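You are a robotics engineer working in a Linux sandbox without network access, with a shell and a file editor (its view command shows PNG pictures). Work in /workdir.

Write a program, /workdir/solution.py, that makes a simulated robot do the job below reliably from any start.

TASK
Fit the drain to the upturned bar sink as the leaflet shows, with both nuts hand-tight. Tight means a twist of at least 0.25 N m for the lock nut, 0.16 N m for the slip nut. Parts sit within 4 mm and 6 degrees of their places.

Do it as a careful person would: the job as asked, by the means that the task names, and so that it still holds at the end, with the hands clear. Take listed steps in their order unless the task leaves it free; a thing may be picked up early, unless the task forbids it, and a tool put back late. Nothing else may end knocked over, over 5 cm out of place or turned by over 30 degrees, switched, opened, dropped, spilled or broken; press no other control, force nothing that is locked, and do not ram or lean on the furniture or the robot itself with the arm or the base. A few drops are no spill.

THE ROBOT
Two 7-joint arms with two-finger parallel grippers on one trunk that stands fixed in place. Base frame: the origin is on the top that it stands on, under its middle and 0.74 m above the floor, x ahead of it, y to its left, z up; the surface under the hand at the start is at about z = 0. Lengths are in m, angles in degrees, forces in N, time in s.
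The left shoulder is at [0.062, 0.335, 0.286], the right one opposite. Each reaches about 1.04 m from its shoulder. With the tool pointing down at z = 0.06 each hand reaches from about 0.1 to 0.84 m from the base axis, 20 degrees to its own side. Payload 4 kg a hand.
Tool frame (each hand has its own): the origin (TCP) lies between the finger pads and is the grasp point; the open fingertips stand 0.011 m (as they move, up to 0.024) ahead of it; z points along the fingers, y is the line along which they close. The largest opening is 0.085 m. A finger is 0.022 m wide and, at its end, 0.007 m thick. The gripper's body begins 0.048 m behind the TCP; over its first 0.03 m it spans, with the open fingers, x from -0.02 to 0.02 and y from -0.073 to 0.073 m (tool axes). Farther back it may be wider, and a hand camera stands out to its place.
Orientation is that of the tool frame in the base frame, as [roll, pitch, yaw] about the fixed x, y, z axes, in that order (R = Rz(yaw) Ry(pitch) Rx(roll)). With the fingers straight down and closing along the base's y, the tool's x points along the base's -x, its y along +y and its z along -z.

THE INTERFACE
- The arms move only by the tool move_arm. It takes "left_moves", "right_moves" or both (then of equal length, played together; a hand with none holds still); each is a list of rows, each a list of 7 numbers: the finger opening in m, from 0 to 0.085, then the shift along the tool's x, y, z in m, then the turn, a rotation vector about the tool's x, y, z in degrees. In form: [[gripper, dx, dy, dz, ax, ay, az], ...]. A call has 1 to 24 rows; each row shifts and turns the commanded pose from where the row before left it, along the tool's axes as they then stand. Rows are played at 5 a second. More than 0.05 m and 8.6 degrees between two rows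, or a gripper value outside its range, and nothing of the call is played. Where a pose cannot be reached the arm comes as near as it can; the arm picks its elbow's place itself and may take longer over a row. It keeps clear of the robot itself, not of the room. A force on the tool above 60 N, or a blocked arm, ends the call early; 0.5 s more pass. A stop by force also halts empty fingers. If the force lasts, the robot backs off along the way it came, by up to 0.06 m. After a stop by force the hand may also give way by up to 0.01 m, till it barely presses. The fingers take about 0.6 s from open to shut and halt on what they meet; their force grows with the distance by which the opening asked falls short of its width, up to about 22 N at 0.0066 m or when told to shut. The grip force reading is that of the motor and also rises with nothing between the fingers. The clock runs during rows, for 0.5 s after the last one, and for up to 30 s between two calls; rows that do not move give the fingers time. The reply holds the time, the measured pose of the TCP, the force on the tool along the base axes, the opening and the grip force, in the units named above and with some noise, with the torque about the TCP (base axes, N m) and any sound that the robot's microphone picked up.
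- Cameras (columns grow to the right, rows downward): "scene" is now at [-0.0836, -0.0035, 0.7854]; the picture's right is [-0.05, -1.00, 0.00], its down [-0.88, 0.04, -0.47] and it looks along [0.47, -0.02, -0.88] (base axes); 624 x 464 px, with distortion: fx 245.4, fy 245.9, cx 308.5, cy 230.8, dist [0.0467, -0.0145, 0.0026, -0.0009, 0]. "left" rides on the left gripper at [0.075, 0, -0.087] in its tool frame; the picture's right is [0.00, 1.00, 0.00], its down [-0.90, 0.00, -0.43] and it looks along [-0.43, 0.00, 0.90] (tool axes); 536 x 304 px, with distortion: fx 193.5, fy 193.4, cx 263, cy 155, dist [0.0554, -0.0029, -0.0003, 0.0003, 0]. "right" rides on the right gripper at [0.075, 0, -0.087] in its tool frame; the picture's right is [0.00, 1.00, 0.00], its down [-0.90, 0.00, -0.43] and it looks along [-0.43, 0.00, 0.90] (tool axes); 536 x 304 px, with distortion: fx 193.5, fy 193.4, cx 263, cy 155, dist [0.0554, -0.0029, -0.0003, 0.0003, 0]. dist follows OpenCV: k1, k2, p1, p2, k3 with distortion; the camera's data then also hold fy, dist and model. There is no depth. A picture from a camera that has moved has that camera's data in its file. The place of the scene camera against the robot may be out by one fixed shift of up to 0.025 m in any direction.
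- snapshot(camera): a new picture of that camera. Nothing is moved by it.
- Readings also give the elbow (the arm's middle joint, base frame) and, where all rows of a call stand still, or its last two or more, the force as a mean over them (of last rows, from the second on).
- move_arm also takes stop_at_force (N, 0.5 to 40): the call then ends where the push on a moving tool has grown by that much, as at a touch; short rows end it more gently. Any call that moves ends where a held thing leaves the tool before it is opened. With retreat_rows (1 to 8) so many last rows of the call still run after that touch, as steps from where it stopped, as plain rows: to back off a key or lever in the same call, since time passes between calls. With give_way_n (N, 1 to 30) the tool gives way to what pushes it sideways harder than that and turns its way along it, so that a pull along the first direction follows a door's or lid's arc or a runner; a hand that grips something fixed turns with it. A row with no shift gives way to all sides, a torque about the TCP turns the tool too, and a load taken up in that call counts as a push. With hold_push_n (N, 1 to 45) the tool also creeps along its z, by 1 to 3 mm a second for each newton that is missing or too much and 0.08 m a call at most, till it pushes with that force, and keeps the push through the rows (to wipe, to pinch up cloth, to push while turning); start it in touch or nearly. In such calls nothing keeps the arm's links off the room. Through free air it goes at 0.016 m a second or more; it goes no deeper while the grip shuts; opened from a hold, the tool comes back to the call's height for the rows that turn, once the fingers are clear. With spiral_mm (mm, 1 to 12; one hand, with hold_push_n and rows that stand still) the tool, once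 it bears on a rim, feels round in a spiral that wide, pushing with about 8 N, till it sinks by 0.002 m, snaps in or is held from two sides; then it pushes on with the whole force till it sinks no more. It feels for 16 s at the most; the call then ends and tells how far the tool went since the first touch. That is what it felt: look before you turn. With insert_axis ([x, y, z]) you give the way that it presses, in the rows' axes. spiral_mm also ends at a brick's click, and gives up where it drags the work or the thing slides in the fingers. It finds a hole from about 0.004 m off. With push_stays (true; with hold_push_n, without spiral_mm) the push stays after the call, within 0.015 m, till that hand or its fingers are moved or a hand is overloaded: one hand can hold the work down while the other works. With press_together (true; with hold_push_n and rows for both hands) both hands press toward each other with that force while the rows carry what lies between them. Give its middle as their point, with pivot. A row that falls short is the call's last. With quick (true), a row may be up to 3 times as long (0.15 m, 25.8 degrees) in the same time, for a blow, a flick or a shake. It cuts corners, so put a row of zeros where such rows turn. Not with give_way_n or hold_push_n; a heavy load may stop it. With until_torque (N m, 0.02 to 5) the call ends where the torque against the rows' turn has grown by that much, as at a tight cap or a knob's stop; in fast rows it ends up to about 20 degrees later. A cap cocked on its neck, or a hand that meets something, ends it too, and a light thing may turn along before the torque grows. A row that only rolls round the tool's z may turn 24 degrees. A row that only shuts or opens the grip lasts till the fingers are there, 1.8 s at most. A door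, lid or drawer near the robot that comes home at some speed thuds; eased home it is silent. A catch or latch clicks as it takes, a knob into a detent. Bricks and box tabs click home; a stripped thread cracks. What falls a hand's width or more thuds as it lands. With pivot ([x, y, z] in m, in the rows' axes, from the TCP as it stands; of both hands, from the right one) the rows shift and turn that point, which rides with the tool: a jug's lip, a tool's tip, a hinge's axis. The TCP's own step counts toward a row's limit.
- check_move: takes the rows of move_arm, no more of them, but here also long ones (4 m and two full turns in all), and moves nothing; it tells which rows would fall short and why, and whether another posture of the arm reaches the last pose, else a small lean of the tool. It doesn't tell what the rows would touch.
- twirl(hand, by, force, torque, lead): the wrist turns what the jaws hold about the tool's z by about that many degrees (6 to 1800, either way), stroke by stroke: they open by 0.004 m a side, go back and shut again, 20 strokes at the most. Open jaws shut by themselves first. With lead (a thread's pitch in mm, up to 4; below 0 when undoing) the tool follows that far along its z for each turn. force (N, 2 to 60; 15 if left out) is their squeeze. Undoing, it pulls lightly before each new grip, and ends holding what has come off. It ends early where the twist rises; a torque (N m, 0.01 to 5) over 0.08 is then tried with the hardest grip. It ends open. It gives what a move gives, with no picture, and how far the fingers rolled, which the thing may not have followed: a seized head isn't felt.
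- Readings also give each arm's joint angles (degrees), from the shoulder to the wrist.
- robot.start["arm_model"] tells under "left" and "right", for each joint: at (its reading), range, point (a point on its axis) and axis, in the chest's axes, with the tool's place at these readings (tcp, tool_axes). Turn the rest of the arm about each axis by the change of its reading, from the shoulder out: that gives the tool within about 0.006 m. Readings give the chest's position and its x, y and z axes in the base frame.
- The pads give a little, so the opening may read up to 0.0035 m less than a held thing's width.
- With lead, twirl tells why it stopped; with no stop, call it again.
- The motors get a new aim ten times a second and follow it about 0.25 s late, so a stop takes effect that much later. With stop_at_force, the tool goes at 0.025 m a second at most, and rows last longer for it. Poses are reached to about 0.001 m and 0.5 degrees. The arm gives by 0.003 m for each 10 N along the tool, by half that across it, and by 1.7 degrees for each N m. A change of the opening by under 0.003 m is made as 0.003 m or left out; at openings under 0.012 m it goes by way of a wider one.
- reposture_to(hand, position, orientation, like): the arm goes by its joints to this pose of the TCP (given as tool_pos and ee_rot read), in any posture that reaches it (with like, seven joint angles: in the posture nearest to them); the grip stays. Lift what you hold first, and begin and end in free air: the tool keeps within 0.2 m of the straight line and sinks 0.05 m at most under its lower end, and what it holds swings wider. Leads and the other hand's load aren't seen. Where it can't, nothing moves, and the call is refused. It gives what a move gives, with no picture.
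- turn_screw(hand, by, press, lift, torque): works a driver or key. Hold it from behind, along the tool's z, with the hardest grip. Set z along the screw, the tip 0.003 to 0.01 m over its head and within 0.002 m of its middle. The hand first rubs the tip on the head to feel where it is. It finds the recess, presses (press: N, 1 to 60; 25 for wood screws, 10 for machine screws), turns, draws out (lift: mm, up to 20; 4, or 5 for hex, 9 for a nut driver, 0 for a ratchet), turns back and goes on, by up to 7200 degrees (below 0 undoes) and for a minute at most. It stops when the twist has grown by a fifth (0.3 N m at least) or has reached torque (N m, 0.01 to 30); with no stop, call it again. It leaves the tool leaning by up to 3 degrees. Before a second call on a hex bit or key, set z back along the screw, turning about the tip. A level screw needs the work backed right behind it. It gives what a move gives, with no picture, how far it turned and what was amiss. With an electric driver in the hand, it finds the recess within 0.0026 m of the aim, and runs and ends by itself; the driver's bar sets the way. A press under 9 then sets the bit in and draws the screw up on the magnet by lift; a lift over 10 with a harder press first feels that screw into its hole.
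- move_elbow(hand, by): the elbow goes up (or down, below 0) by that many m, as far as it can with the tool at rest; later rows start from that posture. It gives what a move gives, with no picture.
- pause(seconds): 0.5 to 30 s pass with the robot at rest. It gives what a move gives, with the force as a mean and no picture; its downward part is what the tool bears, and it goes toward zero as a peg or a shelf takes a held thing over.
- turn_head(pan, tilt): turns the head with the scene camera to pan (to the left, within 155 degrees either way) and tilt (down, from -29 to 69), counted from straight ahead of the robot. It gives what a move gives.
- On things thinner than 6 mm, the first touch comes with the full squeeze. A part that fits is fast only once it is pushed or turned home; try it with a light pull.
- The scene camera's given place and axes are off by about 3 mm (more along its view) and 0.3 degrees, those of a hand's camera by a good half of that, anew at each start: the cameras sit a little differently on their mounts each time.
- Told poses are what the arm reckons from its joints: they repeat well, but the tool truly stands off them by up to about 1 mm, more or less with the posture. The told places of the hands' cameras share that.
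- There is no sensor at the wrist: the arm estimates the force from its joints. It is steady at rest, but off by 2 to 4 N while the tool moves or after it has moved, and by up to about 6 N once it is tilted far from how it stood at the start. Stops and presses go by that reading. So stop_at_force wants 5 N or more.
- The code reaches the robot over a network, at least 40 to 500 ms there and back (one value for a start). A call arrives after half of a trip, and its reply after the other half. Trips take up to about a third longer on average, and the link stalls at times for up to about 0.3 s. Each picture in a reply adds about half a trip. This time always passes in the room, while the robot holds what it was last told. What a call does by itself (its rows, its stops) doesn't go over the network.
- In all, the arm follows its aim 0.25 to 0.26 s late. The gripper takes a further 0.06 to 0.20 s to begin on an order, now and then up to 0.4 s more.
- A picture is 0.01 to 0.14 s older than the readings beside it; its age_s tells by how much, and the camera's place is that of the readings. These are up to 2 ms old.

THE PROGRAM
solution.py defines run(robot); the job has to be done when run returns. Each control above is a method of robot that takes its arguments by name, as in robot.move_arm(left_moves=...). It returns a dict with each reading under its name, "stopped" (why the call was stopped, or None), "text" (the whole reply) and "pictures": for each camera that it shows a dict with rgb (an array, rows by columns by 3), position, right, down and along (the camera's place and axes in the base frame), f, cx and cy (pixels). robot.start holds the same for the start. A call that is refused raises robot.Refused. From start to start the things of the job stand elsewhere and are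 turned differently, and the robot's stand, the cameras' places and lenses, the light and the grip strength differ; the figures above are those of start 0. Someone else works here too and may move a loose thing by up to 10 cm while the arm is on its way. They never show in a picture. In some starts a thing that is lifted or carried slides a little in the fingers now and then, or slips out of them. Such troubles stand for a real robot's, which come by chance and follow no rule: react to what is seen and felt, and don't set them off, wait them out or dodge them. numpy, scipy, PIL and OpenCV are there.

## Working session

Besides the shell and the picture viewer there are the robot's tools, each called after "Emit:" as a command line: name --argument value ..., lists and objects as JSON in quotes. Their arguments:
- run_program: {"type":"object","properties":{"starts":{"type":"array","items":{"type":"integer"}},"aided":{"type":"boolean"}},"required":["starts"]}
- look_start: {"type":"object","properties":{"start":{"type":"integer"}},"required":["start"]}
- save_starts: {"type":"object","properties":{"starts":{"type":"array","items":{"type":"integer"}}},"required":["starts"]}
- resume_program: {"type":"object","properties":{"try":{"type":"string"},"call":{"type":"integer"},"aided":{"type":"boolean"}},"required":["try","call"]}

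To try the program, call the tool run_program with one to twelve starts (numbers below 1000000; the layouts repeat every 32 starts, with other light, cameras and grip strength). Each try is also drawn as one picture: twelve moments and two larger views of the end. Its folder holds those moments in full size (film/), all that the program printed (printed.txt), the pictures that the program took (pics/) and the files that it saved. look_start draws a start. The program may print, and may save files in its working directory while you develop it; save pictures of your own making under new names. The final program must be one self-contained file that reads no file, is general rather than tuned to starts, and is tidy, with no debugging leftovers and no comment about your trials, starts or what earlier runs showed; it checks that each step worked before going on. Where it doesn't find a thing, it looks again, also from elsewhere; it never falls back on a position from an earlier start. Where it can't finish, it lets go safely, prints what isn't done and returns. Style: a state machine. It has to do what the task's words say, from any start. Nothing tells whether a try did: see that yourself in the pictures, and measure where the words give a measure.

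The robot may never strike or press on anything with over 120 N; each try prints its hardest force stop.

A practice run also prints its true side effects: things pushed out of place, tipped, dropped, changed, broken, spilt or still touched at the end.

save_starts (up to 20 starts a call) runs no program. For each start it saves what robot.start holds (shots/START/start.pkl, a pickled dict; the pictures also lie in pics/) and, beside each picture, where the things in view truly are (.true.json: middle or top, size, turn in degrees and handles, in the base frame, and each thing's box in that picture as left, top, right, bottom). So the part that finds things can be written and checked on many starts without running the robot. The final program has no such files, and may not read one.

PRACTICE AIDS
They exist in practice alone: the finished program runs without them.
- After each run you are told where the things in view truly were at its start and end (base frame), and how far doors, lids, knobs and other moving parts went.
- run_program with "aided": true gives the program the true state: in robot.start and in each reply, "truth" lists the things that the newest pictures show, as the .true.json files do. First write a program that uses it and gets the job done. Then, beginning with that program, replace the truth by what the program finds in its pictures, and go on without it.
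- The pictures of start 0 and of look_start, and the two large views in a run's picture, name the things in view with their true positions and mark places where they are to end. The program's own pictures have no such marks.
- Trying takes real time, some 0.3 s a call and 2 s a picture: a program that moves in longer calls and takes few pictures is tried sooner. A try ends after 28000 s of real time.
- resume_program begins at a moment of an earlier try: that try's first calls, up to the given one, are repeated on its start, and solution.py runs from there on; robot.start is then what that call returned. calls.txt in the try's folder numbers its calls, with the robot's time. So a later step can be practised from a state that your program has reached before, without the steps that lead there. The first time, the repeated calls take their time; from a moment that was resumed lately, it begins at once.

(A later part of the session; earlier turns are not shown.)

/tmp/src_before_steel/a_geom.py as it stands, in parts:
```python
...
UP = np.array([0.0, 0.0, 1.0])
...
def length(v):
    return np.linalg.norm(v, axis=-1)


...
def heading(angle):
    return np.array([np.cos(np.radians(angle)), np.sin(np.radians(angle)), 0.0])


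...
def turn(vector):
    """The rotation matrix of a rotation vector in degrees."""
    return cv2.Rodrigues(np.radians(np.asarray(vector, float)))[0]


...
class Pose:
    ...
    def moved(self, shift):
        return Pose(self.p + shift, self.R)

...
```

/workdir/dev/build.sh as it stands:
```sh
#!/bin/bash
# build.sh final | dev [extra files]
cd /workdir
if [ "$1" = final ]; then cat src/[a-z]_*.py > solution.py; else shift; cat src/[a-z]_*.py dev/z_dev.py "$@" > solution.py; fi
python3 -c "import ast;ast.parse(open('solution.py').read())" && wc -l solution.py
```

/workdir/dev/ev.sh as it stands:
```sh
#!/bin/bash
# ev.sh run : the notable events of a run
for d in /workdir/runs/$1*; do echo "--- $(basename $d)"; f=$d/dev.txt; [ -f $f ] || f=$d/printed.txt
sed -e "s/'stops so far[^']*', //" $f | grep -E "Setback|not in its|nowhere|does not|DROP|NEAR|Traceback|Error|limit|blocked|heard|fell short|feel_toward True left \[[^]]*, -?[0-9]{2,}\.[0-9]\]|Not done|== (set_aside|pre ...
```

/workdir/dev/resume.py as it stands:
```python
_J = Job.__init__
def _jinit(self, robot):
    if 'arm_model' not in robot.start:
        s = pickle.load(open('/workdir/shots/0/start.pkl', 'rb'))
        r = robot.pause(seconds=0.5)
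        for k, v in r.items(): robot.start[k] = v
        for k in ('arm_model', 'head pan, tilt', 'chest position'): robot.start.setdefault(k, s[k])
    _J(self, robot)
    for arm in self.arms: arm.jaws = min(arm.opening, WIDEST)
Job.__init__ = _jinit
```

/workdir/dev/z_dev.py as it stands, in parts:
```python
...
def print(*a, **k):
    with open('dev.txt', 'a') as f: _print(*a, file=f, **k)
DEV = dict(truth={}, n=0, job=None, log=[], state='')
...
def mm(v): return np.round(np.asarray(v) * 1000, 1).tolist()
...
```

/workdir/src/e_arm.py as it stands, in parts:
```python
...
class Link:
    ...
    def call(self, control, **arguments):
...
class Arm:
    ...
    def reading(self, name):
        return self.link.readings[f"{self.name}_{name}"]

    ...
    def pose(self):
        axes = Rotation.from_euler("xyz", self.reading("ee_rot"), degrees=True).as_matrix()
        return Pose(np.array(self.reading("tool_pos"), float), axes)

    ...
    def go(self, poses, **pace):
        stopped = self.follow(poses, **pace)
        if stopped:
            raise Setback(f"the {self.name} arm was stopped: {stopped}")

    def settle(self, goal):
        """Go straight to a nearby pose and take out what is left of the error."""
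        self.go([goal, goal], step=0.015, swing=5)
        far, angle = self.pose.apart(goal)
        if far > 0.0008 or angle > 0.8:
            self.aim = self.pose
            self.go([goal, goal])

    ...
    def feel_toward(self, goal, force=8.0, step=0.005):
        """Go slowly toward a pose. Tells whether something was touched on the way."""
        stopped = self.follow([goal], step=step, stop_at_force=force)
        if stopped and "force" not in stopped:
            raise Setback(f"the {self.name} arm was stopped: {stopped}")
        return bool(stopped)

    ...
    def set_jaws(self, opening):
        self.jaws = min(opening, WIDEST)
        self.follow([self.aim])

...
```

Emit:
run_program --starts '[50,51,53,54,55,57,58,59,60,61,62,64]' --aided true

```text
start 50: the program ran to its end; ended at 1148 s after 602 calls; force stops 0; side effects: none; picture: runs/053_start50/film.png
truly, at the start (base frame, m): rubber gasket middle [0.283, 0.325, 0.02], turned -87.0 degrees; friction ring middle [0.292, 0.19, 0.019], turned -87.0 degrees; lock shell middle [0.414, -0.328, 0.021], turned -82.0 degrees; tailpiece washer middle [0.288, -0.332, 0.006], turned -10.0 degrees; flanged tailpiece middle [0.304, -0.531, 0.038], turned 90.0 degrees; lock nut middle [0.45, -0.473, 0.005], turned -36.0 degrees; slip nut middle [0.085, -0.194, 0.008], turned -93.0 degrees; bar sink middle [0.31, -0.08, 0.097], turned -90.0 degrees; sink clip carton middle [0.63, -0.56, 0.04], turned -97.0 degrees
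truly, at the end (base frame, m): rubber gasket middle [0.308, -0.077, 0.129], turned -83.0 degrees; lock shell middle [0.307, -0.078, 0.153], turned -85.0 degrees; flanged tailpiece middle [0.307, -0.078, 0.233], turned -14.0 degrees; lock nut middle [0.307, -0.078, 0.178], turned -86.0 degrees; slip nut middle [0.307, -0.078, 0.193], turned -147.0 degrees; drain leaflet middle [0.543, 0.304, 0.133], turned -94.0 degrees; seal rest middle [0.287, 0.258, 0.009], turned -87.0 degrees
The slip nut is not in its place.
The tailpiece is not in its place.
The tailpiece is not in its place.
The drain is fitted and both nuts are tight.

start 51: the program ran to its end; ended at 798 s after 450 calls; force stops 0; side effects: none; picture: runs/053_start51/film.png
truly, at the start (base frame, m): rubber gasket middle [0.295, 0.375, 0.02], turned -121.0 degrees; friction ring middle [0.224, 0.259, 0.019], turned -121.0 degrees; lock shell middle [0.369, -0.324, 0.021], turned -126.0 degrees; tailpiece washer middle [0.197, -0.455, 0.006], turned -95.0 degrees; flanged tailpiece middle [0.556, -0.377, 0.038], turned 98.0 degrees; lock nut middle [0.127, -0.188, 0.005], turned -142.0 degrees; slip nut middle [0.24, -0.34, 0.008], turned -74.0 degrees; bar sink middle [0.36, -0.03, 0.097], turned -90.0 degrees
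truly, at the end (base frame, m): rubber gasket middle [0.362, -0.031, 0.129], turned -136.0 degrees; friction ring middle [0.361, -0.031, 0.131], turned -137.0 degrees; lock shell middle [0.361, -0.031, 0.153], turned -134.0 degrees; flanged tailpiece middle [0.361, -0.03, 0.233], turned 95.0 degrees; lock nut middle [0.361, -0.031, 0.178], turned -168.0 degrees; slip nut middle [0.361, -0.031, 0.193], turned -62.0 degrees; drain leaflet middle [0.6, 0.376, 0.133], turned -102.0 degrees; seal rest middle [0.26, 0.317, 0.009], turned -121.0 degrees
Setback: the right arm was stopped: the arm fell short.
The drain is fitted and both nuts are tight.

start 53: the program ran to its end; ended at 884 s after 482 calls; force stops 0; side effects: none; picture: runs/053_start53/film.png
truly, at the start (base frame, m): rubber gasket middle [0.227, 0.36, 0.02], turned -105.0 degrees; friction ring middle [0.192, 0.228, 0.019], turned -105.0 degrees; lock shell middle [0.201, -0.279, 0.021], turned -86.0 degrees; tailpiece washer middle [0.569, -0.429, 0.006], turned 125.0 degrees; flanged tailpiece middle [0.503, -0.349, 0.038], turned -39.0 degrees; lock nut middle [0.533, -0.248, 0.005], turned -97.0 degrees; slip nut middle [0.332, -0.292, 0.008], turned 15.0 degrees; bar sink middle [0.36, -0.03, 0.097], turned -90.0 degrees; drain leaflet middle [0.475, 0.346, 0.133], turned -90.0 degrees
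truly, at the end (base frame, m): rubber gasket middle [0.359, -0.028, 0.129], turned -111.0 degrees; friction ring middle [0.36, -0.03, 0.131], turned -107.0 degrees; lock shell middle [0.36, -0.029, 0.153], turned -93.0 degrees; flanged tailpiece middle [0.36, -0.029, 0.233], turned -43.0 degrees; lock nut middle [0.36, -0.029, 0.178], turned -91.0 degrees; slip nut middle [0.36, -0.029, 0.193], turned 42.0 degrees; drain leaflet middle [0.475, 0.346, 0.133], turned -90.0 degrees; seal rest middle [0.21, 0.294, 0.009], turned -105.0 degrees
Setback: the sink does not show under the hand.
The slip nut is not in its place.
The drain is fitted and both nuts are tight.

start 54: the program ran to its end; ended at 950 s after 533 calls; force stops 0; side effects: none; picture: runs/053_start54/film.png
truly, at the start (base frame, m): rubber gasket middle [0.245, 0.391, 0.02], turned -78.0 degrees; friction ring middle [0.273, 0.258, 0.019], turned -78.0 degrees; lock shell middle [0.304, -0.265, 0.021], turned -21.0 degrees; tailpiece washer middle [0.206, -0.396, 0.006], turned -20.0 degrees; flanged tailpiece middle [0.217, -0.505, 0.038], turned -86.0 degrees; lock nut middle [0.52, -0.31, 0.005], turned -15.0 degrees; slip nut middle [0.113, -0.176, 0.008], turned 115.0 degrees; bar sink middle [0.36, -0.03, 0.097], turned -90.0 degrees; drain leaflet middle [0.499, 0.383, 0.133], turned -96.0 degrees
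truly, at the end (base frame, m): rubber gasket middle [0.358, -0.029, 0.129], turned -72.0 degrees; friction ring middle [0.358, -0.029, 0.131], turned -96.0 degrees; lock shell middle [0.359, -0.028, 0.153], turned -25.0 degrees; flanged tailpiece middle [0.359, -0.029, 0.233], turned -44.0 degrees; lock nut middle [0.359, -0.028, 0.178], turned -60.0 degrees; slip nut middle [0.359, -0.028, 0.193], turned 114.0 degrees; drain leaflet middle [0.499, 0.383, 0.133], turned -96.0 degrees; seal rest middle [0.276, 0.324, 0.009], turned -84.0 degrees
Setback: the jaws did not close on the friction ring.
Setback: the jaws did not close on the friction ring.
The drain is fitted and both nuts are tight.

start 55: the program ran to its end; ended at 2056 s after 1017 calls; force stops 0; side effects: none; picture: runs/053_start55/film.png
truly, at the start (base frame, m): rubber gasket middle [0.202, 0.356, 0.02], turned -58.0 degrees; friction ring middle [0.274, 0.241, 0.019], turned -58.0 degrees; lock shell middle [0.255, -0.339, 0.021], turned 170.0 degrees; tailpiece washer middle [0.429, -0.339, 0.006], turned 9.0 degrees; flanged tailpiece middle [0.265, -0.481, 0.038], turned -13.0 degrees; lock nut middle [0.634, -0.208, 0.005], turned 20.0 degrees; slip nut middle [0.371, -0.488, 0.008], turned 62.0 degrees; bar sink middle [0.36, -0.03, 0.097], turned -90.0 degrees; sink clip carton middle [0.68, -0.51, 0.04], turned -97.0 degrees
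truly, at the end (base frame, m): rubber gasket middle [0.36, -0.03, 0.129], turned -66.0 degrees; friction ring middle [0.36, -0.03, 0.131], turned -57.0 degrees; lock shell middle [0.36, -0.03, 0.153], turned 168.0 degrees; tailpiece washer middle [0.36, -0.029, 0.198], turned -138.0 degrees; flanged tailpiece middle [0.192, -0.28, 0.025], turned -16.0 degrees; lock nut middle [0.36, -0.03, 0.178], turned 31.0 degrees; slip nut middle [0.197, -0.261, 0.028], turned 158.0 degrees; drain leaflet middle [0.474, 0.396, 0.133], turned -91.0 degrees; seal rest middle [0.238, 0.299, 0.009], turned -58.0 degrees
The tailpiece washer is not in its place.
Setback: the jaws did not close on the tailpiece.
Setback: the jaws did not close on the tailpiece.
Setback: the jaws did not close on the tailpiece.
Setback: the jaws did not close on the tailpiece.
Setback: the jaws did not close on the tailpiece.
Setback: the jaws did not close on the tailpiece.
Setback: the jaws did not close on the tailpiece.
Setback: the jaws did not close on the tailpiece.
Setback: the jaws did not close on the tailpiece.
Setback: the jaws did not close on the tailpiece.
Setback: the jaws did not close on the tailpiece.
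Not done: the tailpiece is not fitted.
Not done: the slip nut is not fitted.

start 57: the program ran to its end; ended at 835 s after 485 calls; force stops 0; side effects: none; picture: runs/053_start57/film.png
truly, at the start (base frame, m): rubber gasket middle [0.229, 0.337, 0.02], turned -83.0 degrees; friction ring middle [0.245, 0.202, 0.019], turned -83.0 degrees; lock shell middle [0.209, -0.298, 0.021], turned -13.0 degrees; tailpiece washer middle [0.268, -0.428, 0.006], turned 67.0 degrees; flanged tailpiece middle [0.486, -0.306, 0.038], turned -5.0 degrees; lock nut middle [0.396, -0.281, 0.005], turned -117.0 degrees; slip nut middle [0.361, -0.413, 0.008], turned 152.0 degrees; bar sink middle [0.36, -0.03, 0.097], turned -90.0 degrees; drain leaflet middle [0.651, 0.306, 0.133], turned -94.0 degrees
truly, at the end (base frame, m): rubber gasket middle [0.361, -0.031, 0.129], turned -84.0 degrees; friction ring middle [0.361, -0.031, 0.131], turned -80.0 degrees; lock shell middle [0.36, -0.032, 0.153], turned -17.0 degrees; flanged tailpiece middle [0.36, -0.032, 0.233], turned -8.0 degrees; lock nut middle [0.36, -0.032, 0.178], turned -144.0 degrees; slip nut middle [0.36, -0.032, 0.193], turned 158.0 degrees; drain leaflet middle [0.651, 0.306, 0.133], turned -94.0 degrees
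Setback: the lock nut slipped out of the jaws.
Setback: the lock nut slipped out of the jaws.
The drain is fitted and both nuts are tight.

start 58: the program ran to its end; ended at 874 s after 550 calls; force stops 0; side effects: none; picture: runs/053_start58/film.png
truly, at the start (base frame, m): rubber gasket middle [0.255, 0.373, 0.02], turned -98.0 degrees; friction ring middle [0.236, 0.238, 0.019], turned -98.0 degrees; lock shell middle [0.319, -0.303, 0.021], turned -64.0 degrees; tailpiece washer middle [0.203, -0.415, 0.006], turned -81.0 degrees; flanged tailpiece middle [0.125, -0.24, 0.038], turned 65.0 degrees; lock nut middle [0.555, -0.257, 0.005], turned 168.0 degrees; slip nut middle [0.393, -0.482, 0.008], turned -133.0 degrees; bar sink middle [0.36, -0.03, 0.097], turned -90.0 degrees
truly, at the end (base frame, m): rubber gasket middle [0.36, -0.029, 0.129], turned -132.0 degrees; friction ring middle [0.359, -0.03, 0.131], turned -94.0 degrees; lock shell middle [0.36, -0.03, 0.153], turned -59.0 degrees; tailpiece washer middle [0.317, 0.027, 0.135], turned -96.0 degrees; flanged tailpiece middle [0.198, 0.14, 0.026], turned -160.0 degrees; lock nut middle [0.36, -0.03, 0.178], turned 149.0 degrees; slip nut middle [0.196, 0.147, 0.029], turned 19.0 degrees; seal rest middle [0.246, 0.307, 0.009], turned -98.0 degrees; drain leaflet middle [0.471, 0.384, 0.133], turned -89.0 degrees
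Setback: neither hand can get to where it is needed.
The tailpiece washer is not in its place.
Setback: neither hand can get to where it is needed.
The tailpiece washer is not in its place.
Setback: neither hand can get to where it is needed.
The tailpiece washer is not in its place.
Setback: neither hand can get to where it is needed.
The tailpiece washer is not in its place.
Setback: neither hand can get to where it is needed.
The tailpiece washer is not in its place.
Setback: neither hand can get to where it is needed.
Not done: the tailpiece washer is not fitted.
Not done: the tailpiece is not fitted.
Not done: the slip nut is not fitted.

start 59: the program ran to its end; ended at 843 s after 469 calls; force stops 0; side effects: none; picture: runs/053_start59/film.png
truly, at the start (base frame, m): rubber gasket middle [0.325, 0.319, 0.02], turned -89.0 degrees; friction ring middle [0.328, 0.183, 0.019], turned -89.0 degrees; lock shell middle [0.215, -0.381, 0.021], turned -175.0 degrees; tailpiece washer middle [0.284, -0.513, 0.006], turned -71.0 degrees; flanged tailpiece middle [0.45, -0.368, 0.038], turned -24.0 degrees; lock nut middle [0.567, -0.207, 0.005], turned 127.0 degrees; slip nut middle [0.497, -0.569, 0.008], turned -46.0 degrees; bar sink middle [0.36, -0.08, 0.097], turned -90.0 degrees; sink clip carton middle [0.68, -0.56, 0.04], turned -97.0 degrees; drain leaflet middle [0.558, 0.305, 0.133], turned -94.0 degrees
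truly, at the end (base frame, m): rubber gasket middle [0.36, -0.08, 0.129], turned -90.0 degrees; friction ring middle [0.36, -0.079, 0.131], turned -95.0 degrees; lock shell middle [0.36, -0.08, 0.153], turned -179.0 degrees; flanged tailpiece middle [0.359, -0.08, 0.233], turned -33.0 degrees; lock nut middle [0.36, -0.08, 0.178], turned 102.0 degrees; slip nut middle [0.36, -0.08, 0.193], turned -55.0 degrees; seal rest middle [0.326, 0.251, 0.009], turned -89.0 degrees; drain leaflet middle [0.558, 0.305, 0.133], turned -94.0 degrees
The drain is fitted and both nuts are tight.

start 60: the program ran to its end; ended at 1626 s after 686 calls; force stops 0; side effects: none; picture: runs/053_start60/film.png
truly, at the start (base frame, m): rubber gasket middle [0.332, 0.371, 0.02], turned -112.0 degrees; friction ring middle [0.281, 0.244, 0.019], turned -112.0 degrees; lock shell middle [0.233, -0.372, 0.021], turned -74.0 degrees; tailpiece washer middle [0.449, -0.248, 0.006], turned -120.0 degrees; flanged tailpiece middle [0.473, -0.337, 0.038], turned 36.0 degrees; lock nut middle [0.298, -0.521, 0.005], turned 21.0 degrees; slip nut middle [0.41, -0.465, 0.008], turned 84.0 degrees; bar sink middle [0.36, -0.03, 0.097], turned -90.0 degrees; sink clip carton middle [0.68, -0.51, 0.04], turned -97.0 degrees
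truly, at the end (base frame, m): rubber gasket middle [0.36, -0.028, 0.129], turned -101.0 degrees; friction ring middle [0.361, -0.029, 0.131], turned -115.0 degrees; lock shell middle [0.361, -0.028, 0.153], turned -79.0 degrees; flanged tailpiece middle [0.361, -0.029, 0.233], turned 37.0 degrees; lock nut middle [0.361, -0.028, 0.178], turned 0.0 degrees; slip nut middle [0.361, -0.028, 0.193], turned 163.0 degrees; drain leaflet middle [0.53, 0.369, 0.133], turned -91.0 degrees; seal rest middle [0.306, 0.308, 0.009], turned -112.0 degrees
The lock shell is not in its place.
The lock shell is nowhere to be seen.
The drain is fitted and both nuts are tight.

start 61: the program ran to its end; ended at 1126 s after 608 calls; force stops 0; side effects: none; picture: runs/053_start61/film.png
truly, at the start (base frame, m): rubber gasket middle [0.313, 0.391, 0.02], turned -119.0 degrees; friction ring middle [0.247, 0.273, 0.019], turned -119.0 degrees; lock shell middle [0.229, -0.286, 0.021], turned -101.0 degrees; tailpiece washer middle [0.43, -0.45, 0.006], turned -74.0 degrees; flanged tailpiece middle [0.401, -0.311, 0.038], turned -8.0 degrees; lock nut middle [0.519, -0.282, 0.005], turned -59.0 degrees; slip nut middle [0.287, -0.42, 0.008], turned 66.0 degrees; bar sink middle [0.36, -0.03, 0.097], turned -90.0 degrees; sink clip carton middle [0.68, -0.51, 0.04], turned -97.0 degrees
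truly, at the end (base frame, m): rubber gasket middle [0.359, -0.032, 0.129], turned -131.0 degrees; friction ring middle [0.359, -0.032, 0.131], turned -117.0 degrees; lock shell middle [0.36, -0.032, 0.153], turned -105.0 degrees; tailpiece washer middle [0.361, -0.032, 0.196], turned 44.0 degrees; flanged tailpiece middle [0.36, -0.032, 0.233], turned 55.0 degrees; lock nut middle [0.36, -0.032, 0.178], turned -50.0 degrees; slip nut middle [0.36, -0.032, 0.193], turned 141.0 degrees; drain leaflet middle [0.629, 0.364, 0.133], turned -82.0 degrees; seal rest middle [0.28, 0.332, 0.009], turned -119.0 degrees
The slip nut is not in its place.
The tailpiece is not in its place.
The tailpiece washer is not in its place.
Setback: the slip nut does not come off the drain.
The drain is fitted and both nuts are tight.

start 62: the program ran to its end; ended at 902 s after 520 calls; force stops 0; side effects: none; picture: runs/053_start62/film.png
truly, at the start (base frame, m): rubber gasket middle [0.28, 0.389, 0.02], turned -79.0 degrees; friction ring middle [0.306, 0.256, 0.019], turned -79.0 degrees; lock shell middle [0.203, -0.359, 0.021], turned -162.0 degrees; tailpiece washer middle [0.331, -0.373, 0.006], turned -176.0 degrees; flanged tailpiece middle [0.445, -0.296, 0.038], turned -26.0 degrees; lock nut middle [0.312, -0.526, 0.005], turned 36.0 degrees; slip nut middle [0.536, -0.41, 0.008], turned 15.0 degrees; bar sink middle [0.36, -0.03, 0.097], turned -90.0 degrees
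truly, at the end (base frame, m): rubber gasket middle [0.358, -0.03, 0.129], turned -127.0 degrees; friction ring middle [0.358, -0.032, 0.131], turned -146.0 degrees; lock shell middle [0.358, -0.031, 0.153], turned -165.0 degrees; flanged tailpiece middle [0.358, -0.032, 0.233], turned -27.0 degrees; lock nut middle [0.358, -0.031, 0.178], turned 12.0 degrees; slip nut middle [0.358, -0.031, 0.193], turned 63.0 degrees; drain leaflet middle [0.566, 0.364, 0.133], turned -96.0 degrees; seal rest middle [0.293, 0.322, 0.009], turned -79.0 degrees
Setback: the friction ring slipped out of the jaws.
Setback: the lock nut slipped out of the jaws.
Setback: the sink does not show under the hand.
The slip nut is not in its place.
The drain is fitted and both nuts are tight.

start 64: the program ran to its end; ended at 847 s after 441 calls; force stops 0; side effects: none; picture: runs/053_start64/film.png
truly, at the start (base frame, m): rubber gasket middle [0.282, 0.372, 0.02], turned -98.0 degrees; friction ring middle [0.262, 0.237, 0.019], turned -98.0 degrees; lock shell middle [0.301, -0.322, 0.021], turned -14.0 degrees; tailpiece washer middle [0.188, -0.421, 0.006], turned -9.0 degrees; flanged tailpiece middle [0.102, -0.212, 0.038], turned -66.0 degrees; lock nut middle [0.64, -0.148, 0.005], turned 97.0 degrees; slip nut middle [0.559, -0.33, 0.008], turned 98.0 degrees; bar sink middle [0.36, -0.03, 0.097], turned -90.0 degrees; sink clip carton middle [0.68, -0.51, 0.04], turned -97.0 degrees; drain leaflet middle [0.484, 0.365, 0.133], turned -87.0 degrees
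truly, at the end (base frame, m): rubber gasket middle [0.36, -0.027, 0.129], turned -98.0 degrees; friction ring middle [0.36, -0.028, 0.131], turned -109.0 degrees; lock shell middle [0.359, -0.027, 0.153], turned -13.0 degrees; tailpiece washer middle [0.359, -0.027, 0.196], turned -10.0 degrees; flanged tailpiece middle [0.359, -0.028, 0.233], turned -66.0 degrees; lock nut middle [0.359, -0.027, 0.178], turned 85.0 degrees; slip nut middle [0.359, -0.027, 0.193], turned 145.0 degrees; drain leaflet middle [0.484, 0.365, 0.133], turned -87.0 degrees; seal rest middle [0.272, 0.304, 0.009], turned -98.0 degrees
Setback: the lock nut slipped out of the jaws.
The drain is fitted and both nuts are tight.
```

```bash
cd /workdir; N=12 dev/ev.sh 053; for r in runs/053*; do echo $r; awk '/== pick \[slip nut\]/{f=1} /== tighten_slip/{f=0} f' $r/dev.txt | grep -E "grasp|foot|fit_held" | cut -c1-130; done
```

```text
--- 053_start50
     >> 349 move_arm ['heard: thud']
     >> 350 move_arm ['heard: thud']
The slip nut is not in its place.
The tailpiece is not in its place.
== set_aside [tailpiece] call 406 t=794
The tailpiece is not in its place.
--- 053_start51
Setback: the right arm was stopped: the arm fell short.
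--- 053_start53
   ## NEAR 241 right pick {'sink clip carton': (np.float64(0.007), [0.57, -0.432, 0.03])}
   ## NEAR 242 right pick {'sink clip carton': (np.float64(0.007), [0.57, -0.432, 0.03])}
   ## NEAR 244 right pick {'sink clip carton': (np.float64(0.012), [0.57, -0.432, 0.03])}
   ## NEAR 246 right pick {'sink clip carton': (np.float64(0.017), [0.57, -0.432, 0.07])}
Setback: the sink does not show under the hand.
== set_aside [slip nut] call 328 t=599
The slip nut is not in its place.
--- 053_start54
Setback: the jaws did not close on the friction ring.
Setback: the jaws did not close on the friction ring.
--- 053_start55
Setback: the lock nut slipped out of the jaws.
Setback: the lock nut slipped out of the jaws.
Setback: the sink does not show under the hand.
== set_aside [slip nut] call 353 t=690
Setback: the slip nut slipped out of the jaws.
== set_aside [slip nut] call 397 t=784
   ## NEAR 404 right set_aside {'drain leaflet': (np.float64(0.02), [0.653, -0.122, 0.084])}
   ## NEAR 406 right set_aside {'drain leaflet': (np.float64(0.02), [0.653, -0.122, 0.084])}
   ## NEAR 407 right set_aside {'drain leaflet': (np.float64(0.012), [0.653, -0.122, 0.043])}
   ## NEAR 408 right set_aside {'drain leaflet': (np.float64(0.012), [0.653, -0.122, 0.043])}
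   ## NEAR 409 right set_aside {'drain leaflet': (np.float64(-0.036), [0.622, -0.067, 0.084])}
   ## NEAR 414 right check {'drain leaflet': (np.float64(-0.03), [0.622, -0.067, 0.117])}
--- 053_start57
Setback: the lock nut slipped out of the jaws.
Setback: the lock nut slipped out of the jaws.
    356 left feel_toward True left [-0.0, -0.0, -59.9] F [-0.9, 0.4, -1.3] foot 0.2579
    361 left feel_toward True left [-0.2, -0.0, -60.1] F [-0.3, 1.6, 1.5] foot 0.2581
    365 left feel_toward True left [-0.3, 0.6, -58.8] F [-1.2, -1.7, 0.7] foot 0.2568
--- 053_start58
    137 right feel_toward True left [0.9, 0.6, -16.8] F [0.9, -4.0, -3.0] foot 0.1448
    142 right feel_toward True left [0.9, 0.2, -23.3] F [-1.1, -3.0, 0.3] foot 0.1513
Setback: the sink does not show under the hand.
== set_aside [slip nut] call 346 t=580
The slip nut is not in its place.
     >> 392 move_arm ['heard: thud']
The slip nut is not in its place.
The tailpiece is not in its place.
The tailpiece washer is not in its place.
Setback: neither hand can get to where it is needed.
The tailpiece washer is not in its place.
Setback: neither hand can get to where it is needed.
--- 053_start59
--- 053_start60
The lock shell is not in its place.
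The lock shell is nowhere to be seen.
--- 053_start61
     >> 311 move_arm ['heard: thud']
The slip nut is not in its place.
The tailpiece is not in its place.
The tailpiece washer is not in its place.
    496 right feel_toward True left [0.5, 0.7, 92.9] F [-0.5, 1.5, -3.7] foot 0.1929
Setback: the slip nut does not come off the drain.
--- 053_start62
Setback: the friction ring slipped out of the jaws.
Setback: the lock nut slipped out of the jaws.
Setback: the sink does not show under the hand.
== set_aside [slip nut] call 365 t=631
The slip nut is not in its place.
--- 053_start64
Setback: the lock nut slipped out of the jaws.
runs/053_start50
    337 left grasp opening 0.0568 force 37.0 held [-11.2, 0.0, 23.6] slant 40
    345 fit_held kept at [310.4, -78.3, 296.0] tilt 0 err [0.4, 0.6, 0.5] (true tilt 0)
    348 left feel_toward False left [-0.1, -0.8, -0.5] F [2.0, 1.9, -0.5] foot 0.1985
    404 left grasp opening 0.0380 force 37.5 held [34.5, 0.0, 26.8] slant -70
    411 left feel_toward False left [-0.8, 0.4, -0.8] F [1.9, 2.1, 1.4] foot 0.0069
    443 right grasp opening 0.0369 force 37.5 held [6.3, 0.0, 68.8] slant -8
    451 fit_held kept at [309.5, -77.7, 227.3] tilt 0 err [-0.5, 0.3, 0.3] (true tilt 0)
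    453 right feel_toward True left [-0.0, 0.5, -3.7] F [-0.2, -1.6, 1.3] foot 0.1947
    474 right grasp opening 0.0568 force 37.8 held [-11.3, 0.0, 24.1] slant 40
    482 fit_held kept at [310.0, -78.3, 295.7] tilt 0 err [0.0, 0.7, -1.8] (true tilt 4)
    485 right feel_toward False left [0.2, 1.7, -0.1] F [-0.4, -0.2, 1.7] foot 0.1981
runs/053_start51
    319 left grasp opening 0.0580 force 35.3 held [-11.0, 0.0, 23.8] slant 40
    326 fit_held kept at [361.4, -31.5, 296.1] tilt 1 err [0.3, -1.6, -0.4] (true tilt 0)
    329 left feel_toward False left [-0.4, -1.5, -0.7] F [3.3, -0.9, 0.6] foot 0.1987
runs/053_start53
    316 left grasp opening 0.0580 force 44.7 held [-10.9, 0.0, 23.0] slant 40
    327 fit_held kept at [360.6, -30.3, 295.5] tilt 0 err [0.6, -0.3, 0.0] (true tilt 0)
    338 left feel_toward False left [-1.3, -0.1, 0.3] F [0.6, 1.0, 3.1] foot 0.0007
    359 left grasp opening 0.0580 force 44.6 held [-10.9, 0.0, 23.8] slant 40
    366 fit_held kept at [362.3, -30.2, 295.9] tilt 0 err [0.3, -0.2, 0.4] (true tilt 0)
    370 left feel_toward False left [1.6, 0.8, -0.7] F [0.4, 1.7, 2.8] foot 0.1987
runs/053_start54
    399 left grasp opening 0.0577 force 44.4 held [-10.7, 0.0, 23.7] slant 40
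    408 fit_held kept at [359.7, -29.1, 296.3] tilt 0 err [-0.3, -0.1, -0.2] (true tilt 0)
    411 left feel_toward False left [0.3, 0.2, 0.0] F [-0.6, -0.5, 2.2] foot 0.1980
runs/053_start55
    338 right grasp opening 0.0572 force 26.5 held [-10.5, 0.0, 24.2] slant 40
    352 fit_held kept at [359.1, -30.0, 295.7] tilt 0 err [-0.8, -1.0, -0.8] (true tilt 1)
    395 right grasp opening 0.0580 force 26.4 held [0.8, 0.0, 14.2] slant -120
    408 right feel_toward False left [0.2, 0.2, -0.2] F [-1.7, -0.7, -1.4] foot 0.0347
    433 right grasp opening 0.0572 force 26.6 held [-11.0, 0.0, 23.7] slant 40
    440 fit_held kept at [359.6, -29.9, 296.1] tilt 0 err [-0.4, 0.1, -0.4] (true tilt 0)
    443 right feel_toward False left [0.0, 1.0, -0.5] F [-0.5, 0.6, -0.3] foot 0.1985
    523 left grasp opening 0.0428 force 26.0 held [-2.6, 0.0, 18.2] slant -120
    542 left feel_toward False left [-0.6, -1.3, -1.5] F [-0.7, -0.9, 3.0] foot 0.0241
    569 right grasp opening 0.0428 force 26.4 held [-2.6, 0.0, 18.0] slant -120
    576 right feel_toward False left [0.0, -0.3, 0.3] F [0.4, 3.1, -0.8] foot 0.0208
    591 right grasp opening 0.0338 force 26.3 held [5.8, 0.0, 29.3] slant -8
    597 fit_held kept at [358.6, -29.6, 217.4] tilt 0 err [-1.4, -1.6, 0.1] (true tilt 0)
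    599 right feel_toward True left [0.7, -0.5, -5.5] F [0.0, 1.2, -0.3] foot 0.1925
    614 right grasp opening 0.0335 force 26.9 held [-0.3, 0.0, 29.5] slant 0
    615 right feel_toward False left [0.0, 0.6, -0.8] F [0.2, 0.9, -1.3] foot 0.2078
    619 fit_held kept at [359.6, -30.3, 218.6] tilt 0 err [0.5, -0.3, -1.7] (true tilt 1)
    622 right feel_toward False left [-0.1, -0.5, -3.6] F [-1.6, 1.1, 5.3] foot 0.1906
runs/053_start57
    346 left grasp opening 0.0573 force 37.2 held [-11.1, 0.0, 23.6] slant 40
    354 fit_held kept at [360.5, -30.4, 296.2] tilt 0 err [-0.5, -1.3, -0.3] (true tilt 0)
    356 left feel_toward True left [-0.0, -0.0, -59.9] F [-0.9, 0.4, -1.3] foot 0.2579
    358 fit_held kept at [359.2, -29.3, 286.6] tilt 0 err [0.2, -0.2, -0.9] (true tilt 5)
    361 left feel_toward True left [-0.2, -0.0, -60.1] F [-0.3, 1.6, 1.5] foot 0.2581
    363 fit_held kept at [359.9, -30.0, 286.6] tilt 0 err [-0.1, -1.0, 0.1] (true tilt 5)
    365 left feel_toward True left [-0.3, 0.6, -58.8] F [-1.2, -1.7, 0.7] foot 0.2568
    367 fit_held kept at [359.1, -30.0, 286.5] tilt 0 err [0.1, -1.0, -0.0] (true tilt 7)
    371 left feel_toward False left [-0.6, -0.8, 0.1] F [0.2, -0.9, 2.6] foot 0.1979
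runs/053_start58
    331 right grasp opening 0.0581 force 27.5 held [-10.7, 0.0, 23.1] slant 40
    345 fit_held kept at [360.1, -30.4, 296.0] tilt 0 err [1.1, 0.6, 0.5] (true tilt 1)
    355 right feel_toward False left [0.2, 0.1, 0.2] F [1.0, 2.9, -1.8] foot 0.0008
    379 right grasp opening 0.0578 force 27.4 held [-10.6, 0.0, 24.0] slant 40
    387 fit_held kept at [358.8, -31.2, 296.0] tilt 0 err [-0.2, -0.2, -0.5] (true tilt 0)
    390 right feel_toward False left [0.0, 1.8, -0.3] F [1.5, 2.9, -1.2] foot 0.1983
runs/053_start59
    347 right grasp opening 0.0580 force 32.7 held [-10.9, 0.0, 23.5] slant 40
    359 fit_held kept at [360.3, -80.9, 296.2] tilt 0 err [1.3, 0.1, -0.3] (true tilt 1)
    362 right feel_toward False left [1.0, 1.0, -1.1] F [-1.0, -0.7, 0.8] foot 0.1991
runs/053_start60
    565 right grasp opening 0.0581 force 27.0 held [-11.2, 0.0, 24.2] slant 40
    572 fit_held kept at [361.6, -29.6, 296.0] tilt 0 err [-0.4, 0.4, 0.5] (true tilt 0)
    575 right feel_toward False left [0.5, -0.4, -0.8] F [0.7, -1.1, 1.7] foot 0.1988
runs/053_start61
    299 left grasp opening 0.0575 force 28.5 held [-10.2, 0.0, 23.4] slant 40
    306 fit_held kept at [360.7, -30.8, 295.4] tilt 0 err [-0.3, 0.2, -0.1] (true tilt 0)
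    310 left feel_toward False left [-1.0, -0.5, -1.1] F [-1.3, -0.3, 1.0] foot 0.1991
    353 right grasp opening 0.0429 force 28.1 held [2.2, 0.0, 20.8] slant -3
    361 fit_held kept at [361.6, -30.3, 218.1] tilt 0 err [-0.4, -0.4, -1.2] (true tilt 6)
    363 right feel_toward True left [-0.2, -0.2, -7.6] F [2.0, 1.7, -0.7] foot 0.1946
    416 right grasp opening 0.0373 force 28.4 held [7.0, 0.0, 69.0] slant -8
    423 fit_held kept at [361.7, -31.2, 227.8] tilt 0 err [0.5, -1.3, -0.2] (true tilt 1)
    425 right feel_toward True left [-0.2, 0.1, -4.1] F [1.7, 0.6, -0.5] foot 0.1951
    495 right grasp opening 0.0589 force 28.5 held [-12.2, 0.0, 23.1] slant 46
    496 right feel_toward True left [0.5, 0.7, 92.9] F [-0.5, 1.5, -3.7] foot 0.1929
runs/053_start62
    353 right grasp opening 0.0577 force 31.5 held [-11.3, 0.0, 23.9] slant 40
    364 fit_held kept at [359.5, -32.9, 296.6] tilt 0 err [-1.5, 0.1, -0.9] (true tilt 0)
    373 right feel_toward False left [-0.8, -0.4, -0.3] F [0.7, 1.0, -0.6] foot 0.0013
    403 right grasp opening 0.0571 force 31.9 held [-10.5, 0.0, 23.3] slant 40
    411 fit_held kept at [359.4, -32.0, 296.4] tilt 0 err [-0.6, 0.0, 1.9] (true tilt 7)
    414 right feel_toward False left [0.2, 1.0, -0.3] F [-1.0, 1.2, -2.4] foot 0.1983
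runs/053_start64
    326 right grasp opening 0.0571 force 27.9 held [-10.8, 0.0, 23.6] slant 40
    333 fit_held kept at [360.0, -28.7, 296.1] tilt 0 err [0.0, 0.3, 0.6] (true tilt 0)
    337 right feel_toward False left [1.0, -0.6, -1.0] F [0.8, 1.9, -2.1] foot 0.1990
```

```bash
cd /workdir && cat > dev/x10.py <<'EOF'
def rep(job, arm, tag):
    r = job.link.call('snapshot', camera=arm.name)
    cv2.imwrite('x_%s.png' % tag, r['pictures'][arm.name]['rgb'][..., ::-1])
    T = DEV['truth']
    print('RES', tag, *['%s %s t%s y%s |' % (n[:4], T[n]['centre'], T[n]['tilt'], T[n]['yaw']) for n in ('tailpiece', 'slip nut', 'tailpiece washer', 'lock nut') if n in T])
    print('   ', np.round(arm.pose.p, 4), arm.opening, arm.reading('wrist_force'), arm.reading('grasp_force'))
def dev_main(job):
    arm = job.arm = min(job.arms, key=lambda a: a.opening)
    w = arm.opening; arm.jaws = 0
    rep(job, arm, '0')
    for k, o in enumerate((w + 0.002, w + 0.006, w + 0.014)):
        arm.set_jaws(o); rep(job, arm, str(k + 1))
EOF
dev/build.sh dev dev/resume.py dev/x10.py; grep -B3 -A8 "^    310 " runs/053_start61/dev.txt | cut -c1-170
```

```text
2162 solution.py
    305 left travel [ 0.363 -0.024  0.32 ] yaw -105 lean 40 q [10, 16, -18, 100, -40, 62, 96]
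    306 fit_held kept at [360.7, -30.8, 295.4] tilt 0 err [-0.3, 0.2, -0.1] (true tilt 0)
    306 locate_sink True [361.3, -31.0] yaw 90.0 err [1.3, -1.0]
    310 left feel_toward False left [-1.0, -0.5, -1.1] F [-1.3, -0.3, 1.0] foot 0.1991
     >> 311 move_arm ['heard: thud']
== check [slip nut] call 312 t=542
    318 right travel [ 0.35 -0.62  0.38] yaw -45 lean 0 q [-48, 13, -4, 78, 1, 89, -1]
    321 left travel [ 0.35  -0.072  0.297] yaw -105 lean -12 q [54, 33, -9, 65, 13, 91, 42]
    322 locate_sink True [361.3, -30.8] yaw 89.9 err [1.3, -0.8]
    322 fit_seated slip nut None true [0.395, -0.313, 0.008] [0.0, 0.015] tilt 0 yaw 122.0
    322 best_match slip nut e3 0.56 at [357.7, -52.8, 213.3] tilt 90 err [-37.3, 252.7, 205.3] (true tilt 0)
The slip nut is not in its place.
```

Emit:
resume_program --try "053_start61" --call 310 --aided true

```text
start 61: the program ran to its end; ended at 544 s after 7 calls; force stops 0; side effects: none; picture: runs/054_start61/film.png
truly, at the start (base frame, m): rubber gasket middle [0.313, 0.391, 0.02], turned -119.0 degrees; friction ring middle [0.247, 0.273, 0.019], turned -119.0 degrees; lock shell middle [0.229, -0.286, 0.021], turned -101.0 degrees; tailpiece washer middle [0.43, -0.45, 0.006], turned -74.0 degrees; flanged tailpiece middle [0.401, -0.311, 0.038], turned -8.0 degrees; lock nut middle [0.519, -0.282, 0.005], turned -59.0 degrees; slip nut middle [0.287, -0.42, 0.008], turned 66.0 degrees; bar sink middle [0.36, -0.03, 0.097], turned -90.0 degrees; sink clip carton middle [0.68, -0.51, 0.04], turned -97.0 degrees
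truly, at the end (base frame, m): rubber gasket middle [0.359, -0.031, 0.129], turned -130.0 degrees; friction ring middle [0.359, -0.03, 0.131], turned -115.0 degrees; lock shell middle [0.36, -0.03, 0.153], turned -103.0 degrees; tailpiece washer middle [0.36, -0.03, 0.196], turned -71.0 degrees; flanged tailpiece middle [0.36, -0.03, 0.233], turned -2.0 degrees; lock nut middle [0.36, -0.03, 0.178], turned -48.0 degrees; slip nut middle [0.36, -0.03, 0.199], turned 87.0 degrees; bar sink middle [0.36, -0.03, 0.097], turned -90.0 degrees; seal rest middle [0.28, 0.332, 0.009], turned -119.0 degrees
RES 0 tail [0.361, -0.031, 0.233] t0 y-9.0 | slip [0.362, -0.031, 0.207] t0 y81.0 | tail [
RES 1 tail [0.36, -0.03, 0.233] t0 y-2.0 | slip [0.36, -0.03, 0.199] t0 y87.0 | tail [0.36
RES 2 tail [0.36, -0.03, 0.233] t0 y-2.0 | slip [0.36, -0.03, 0.199] t0 y87.0 | tail [0.36
RES 3 tail [0.36, -0.03, 0.233] t0 y-2.0 | slip [0.36, -0.03, 0.199] t0 y87.0 | tail [0.36
```

```bash
cd /workdir && cat runs/054*/dev.txt | head -20;  python3 -c "
import cv2,numpy as np,glob
a=[cv2.resize(cv2.imread(glob.glob('runs/054*/x_%d.png'%k)[0])[60:304,120:420],None,fx=2,fy=2,interpolation=cv2.INTER_CUBIC) for k in (0,1,2,3)]
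cv2.imwrite('dev/m.png',np.vstack([np.hstack(a[:2]),np.hstack(a[2:])]))"
```

```text
RES 0 tail [0.361, -0.031, 0.233] t0 y-9.0 | slip [0.362, -0.031, 0.207] t0 y81.0 | tail [0.361, -0.031, 0.196] t0 y-75.0 | lock [0.36, -0.03, 0.178] t0 y-48.0 |
    [ 0.3639 -0.0235  0.2237] 0.0575 [-1.3, -0.3, 1.0] 28.2
RES 1 tail [0.36, -0.03, 0.233] t0 y-2.0 | slip [0.36, -0.03, 0.199] t0 y87.0 | tail [0.36, -0.03, 0.196] t0 y-71.0 | lock [0.36, -0.03, 0.178] t0 y-48.0 |
    [ 0.3635 -0.0235  0.2238] 0.0599 [-2.3, -0.7, 2.0] 0.9
RES 2 tail [0.36, -0.03, 0.233] t0 y-2.0 | slip [0.36, -0.03, 0.199] t0 y87.0 | tail [0.36, -0.03, 0.196] t0 y-71.0 | lock [0.36, -0.03, 0.178] t0 y-48.0 |
    [ 0.3634 -0.0234  0.2238] 0.064 [-1.3, 1.8, 0.2] 0.0
RES 3 tail [0.36, -0.03, 0.233] t0 y-2.0 | slip [0.36, -0.03, 0.199] t0 y87.0 | tail [0.36, -0.03, 0.196] t0 y-71.0 | lock [0.36, -0.03, 0.178] t0 y-48.0 |
    [ 0.3634 -0.0234  0.2239] 0.0721 [-1.3, 1.8, 0.3] 0.0
```

View /workdir/dev/m.png

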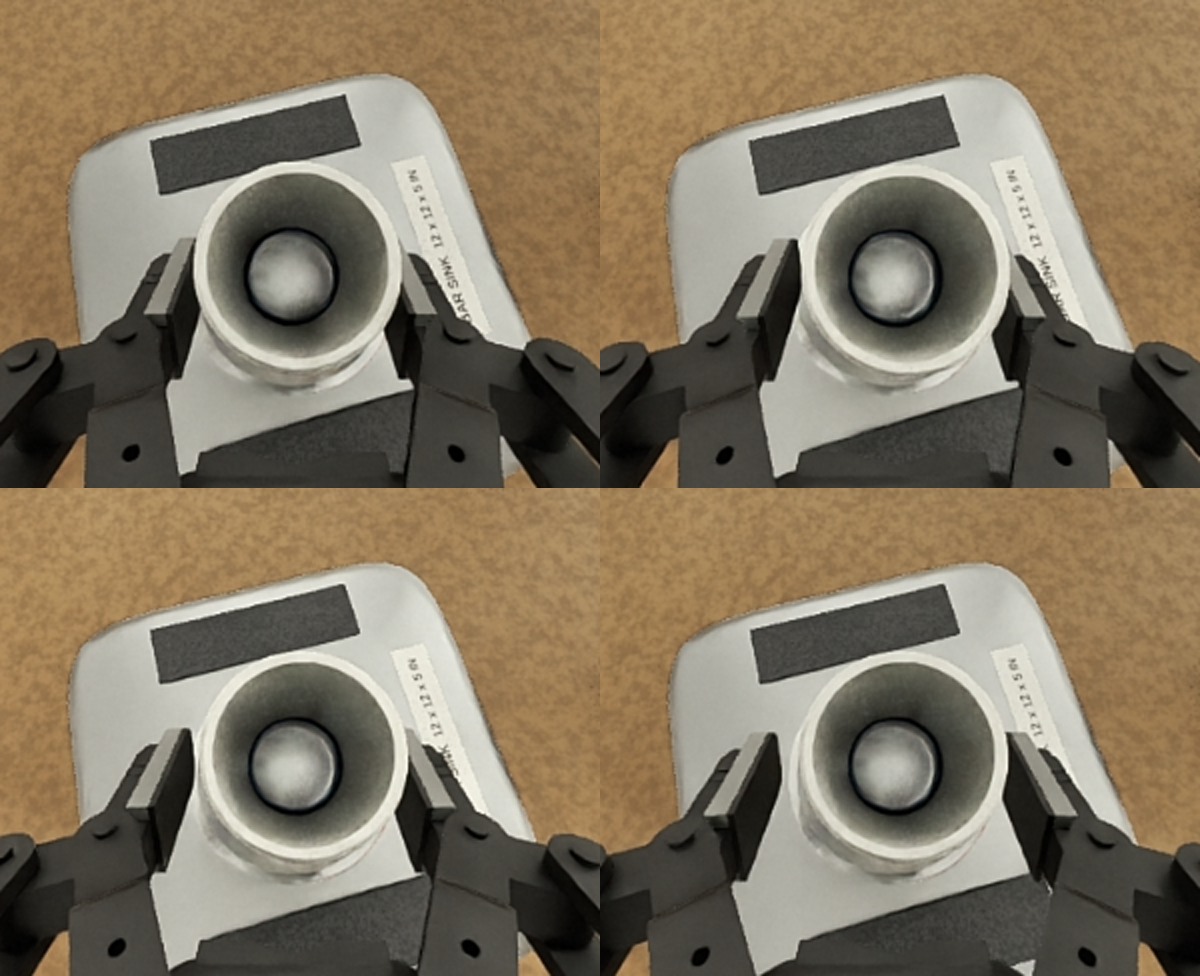

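```bash
cd /workdir && cat > dev/x12.py <<'EOF'
import random
def tr(job, arm, tag, show=False):
    r = job.link.call('snapshot', camera=arm.name)
    T = DEV['truth']
    s = ' '.join('%s %s t%s |' % (n[-4:], np.round(np.array(T[n]['centre']) * 1000).astype(int).tolist(), T[n]['tilt']) for n in ('tailpiece', 'slip nut', 'tailpiece washer') if n in T)
    print('   ', tag, s, 'F', arm.reading('wrist_force'))
    return T
def dev_main(job):
    rng = random.Random(SEED)
    arm = job.arm = min(job.arms, key=lambda a: a.opening)
    arm.jaws = 0
    T = tr(job, arm, 'start')
    P0 = arm.pose; foot0 = T['slip nut']['centre'][2] - 0.0075
    axis = np.array([*T['lock nut']['centre'][:2], 0])
    C = P0.moved(axis - np.array([*T['slip nut']['centre'][:2], foot0]))     # hand pose with the nut's foot at z = 0
    def at(z, off=np.zeros(3), yaw=0):
        R = turn(yaw * UP); q = axis + z * UP
        return Pose(q + R @ (C.p - axis) + off, R @ C.R)
    good = 0
    for k in range(TRIALS):
        r, b = rng.choice(RADII), rng.randrange(0, 360, 15); off = r / 1000 * heading(b)
        arm.settle(at(0.222)); arm.settle(at(0.216, off))
        if MODE == 'drop':
            arm.feel_toward(at(HEIGHT, off), force=7, step=0.003); touched = None
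        else:
            touched = arm.feel_toward(at(0.188, off), force=7, step=0.003)
        print('trial', k, 'off', r, b, 'touched', touched, 'foot %.4f' % (arm.pose.p[2] - C.p[2]), 'miss', mm(arm.pose.p - C.p)[:2])
        tr(job, arm, 'held')
        arm.set_jaws(0.072)
        T = tr(job, arm, 'free')
        ok = all(n in T and length(np.array(T[n]['centre'][:2]) - axis[:2]) < 0.005 and T[n]['tilt'] < 8 for n in ('tailpiece', 'slip nut'))
        if not ok:
            print('RES toppled in trial', k, 'off', r, b); return
        good += 1
        z = T['slip nut']['centre'][2] - 0.0075
        arm.settle(at(z, yaw=-15)); arm.set_jaws(0.0)
        arm.go([at(z, yaw=y) for y in (-7, 0, 7, 15)])
        if arm.feel_toward(at(0.2, yaw=15), 10):
            arm.go([at(z, yaw=y) for y in (22, 30, 37)])
            if arm.feel_toward(at(0.2, yaw=37), 10):
                print('RES stuck after', good); return
        arm.go([at(0.215)], step=0.01)
        T = tr(job, arm, 'up')
        axis2 = np.array([*T['lock nut']['centre'][:2], 0]) if 'lock nut' in T else axis
        C = C.moved(axis2 - axis); axis = axis2
    print('RES all good', good)
EOF
cat > dev/p.py <<'EOF'
MODE, HEIGHT, TRIALS, RADII, SEED = 'drop', 0.199, 20, (0, 1, 1.5, 2), 1
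EOF
dev/build.sh dev dev/resume.py dev/x12.py dev/p.py
```

```text
2197 solution.py
```

Emit:
resume_program --try "053_start61" --call 310 --aided true

```text
start 61: the program ran to its end; ended at 555 s after 15 calls; force stops 0; side effects: drain slip nut is still touched; picture: runs/055_start61/film.png
truly, at the start (base frame, m): rubber gasket middle [0.313, 0.391, 0.02], turned -119.0 degrees; friction ring middle [0.247, 0.273, 0.019], turned -119.0 degrees; lock shell middle [0.229, -0.286, 0.021], turned -101.0 degrees; tailpiece washer middle [0.43, -0.45, 0.006], turned -74.0 degrees; flanged tailpiece middle [0.401, -0.311, 0.038], turned -8.0 degrees; lock nut middle [0.519, -0.282, 0.005], turned -59.0 degrees; slip nut middle [0.287, -0.42, 0.008], turned 66.0 degrees; bar sink middle [0.36, -0.03, 0.097], turned -90.0 degrees; sink clip carton middle [0.68, -0.51, 0.04], turned -97.0 degrees
truly, at the end (base frame, m): rubber gasket middle [0.359, -0.028, 0.129], turned -128.0 degrees; friction ring middle [0.359, -0.028, 0.131], turned -114.0 degrees; lock shell middle [0.36, -0.028, 0.153], turned -102.0 degrees; tailpiece washer middle [0.36, -0.029, 0.196], turned -75.0 degrees; flanged tailpiece middle [0.36, -0.029, 0.233], turned -9.0 degrees; lock nut middle [0.36, -0.028, 0.178], turned -47.0 degrees; slip nut middle [0.36, -0.028, 0.199], turned 84.0 degrees; bar sink middle [0.36, -0.028, 0.097], turned -89.0 degrees; seal rest middle [0.28, 0.332, 0.009], turned -119.0 degrees
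RES stuck after 1
```

```bash
cd /workdir && d=$(ls -d runs/* | tail -1); echo $d; grep -v ">>" $d/dev.txt | grep -v feel_toward | cut -c1-150 | head -60
```

```text
runs/055_start61
    start iece [361, -31, 233] t0 |  nut [362, -31, 207] t0 | sher [361, -31, 196] t0 | F [-1.3, -0.3, 1.0]
trial 0 off 1 270 touched None foot 0.1994 miss [0.4, -1.6]
    held iece [360, -31, 233] t0 |  nut [360, -31, 207] t0 | sher [360, -30, 196] t0 | F [-0.9, 0.3, 0.8]
    free iece [360, -31, 233] t0 |  nut [360, -30, 199] t0 | sher [360, -30, 196] t0 | F [-0.9, 0.3, 1.1]
RES stuck after 1
```

```bash
cd /workdir && python3 - <<'EOF'
s=open('dev/x12.py').read()
a=s.index("        arm.settle(at(z, yaw=-15))"); b=s.index("        arm.go([at(0.215)]")
s=s[:a]+'''        for n in range(12):
            arm.settle(at(z, yaw=-30)); arm.set_jaws(0.0)
            arm.go([at(z + 0.001, yaw=y) for y in range(-22, 31, 7)])
            if n > 1:
                arm.feel_toward(at(z + 0.008, yaw=27), 6, 0.002)
                if arm.pose.p[2] - C.p[2] > z + 0.006: break
            arm.set_jaws(0.072); arm.go([at(z, yaw=y) for y in range(30, -31, -8)])
        else:
            print('RES stuck after', good); return
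        print('    undone after', n + 1)
'''+s[b:]
open('dev/x12.py','w').write(s)
EOF
dev/build.sh dev dev/resume.py dev/x12.py dev/p.py
```

```text
2201 solution.py
```

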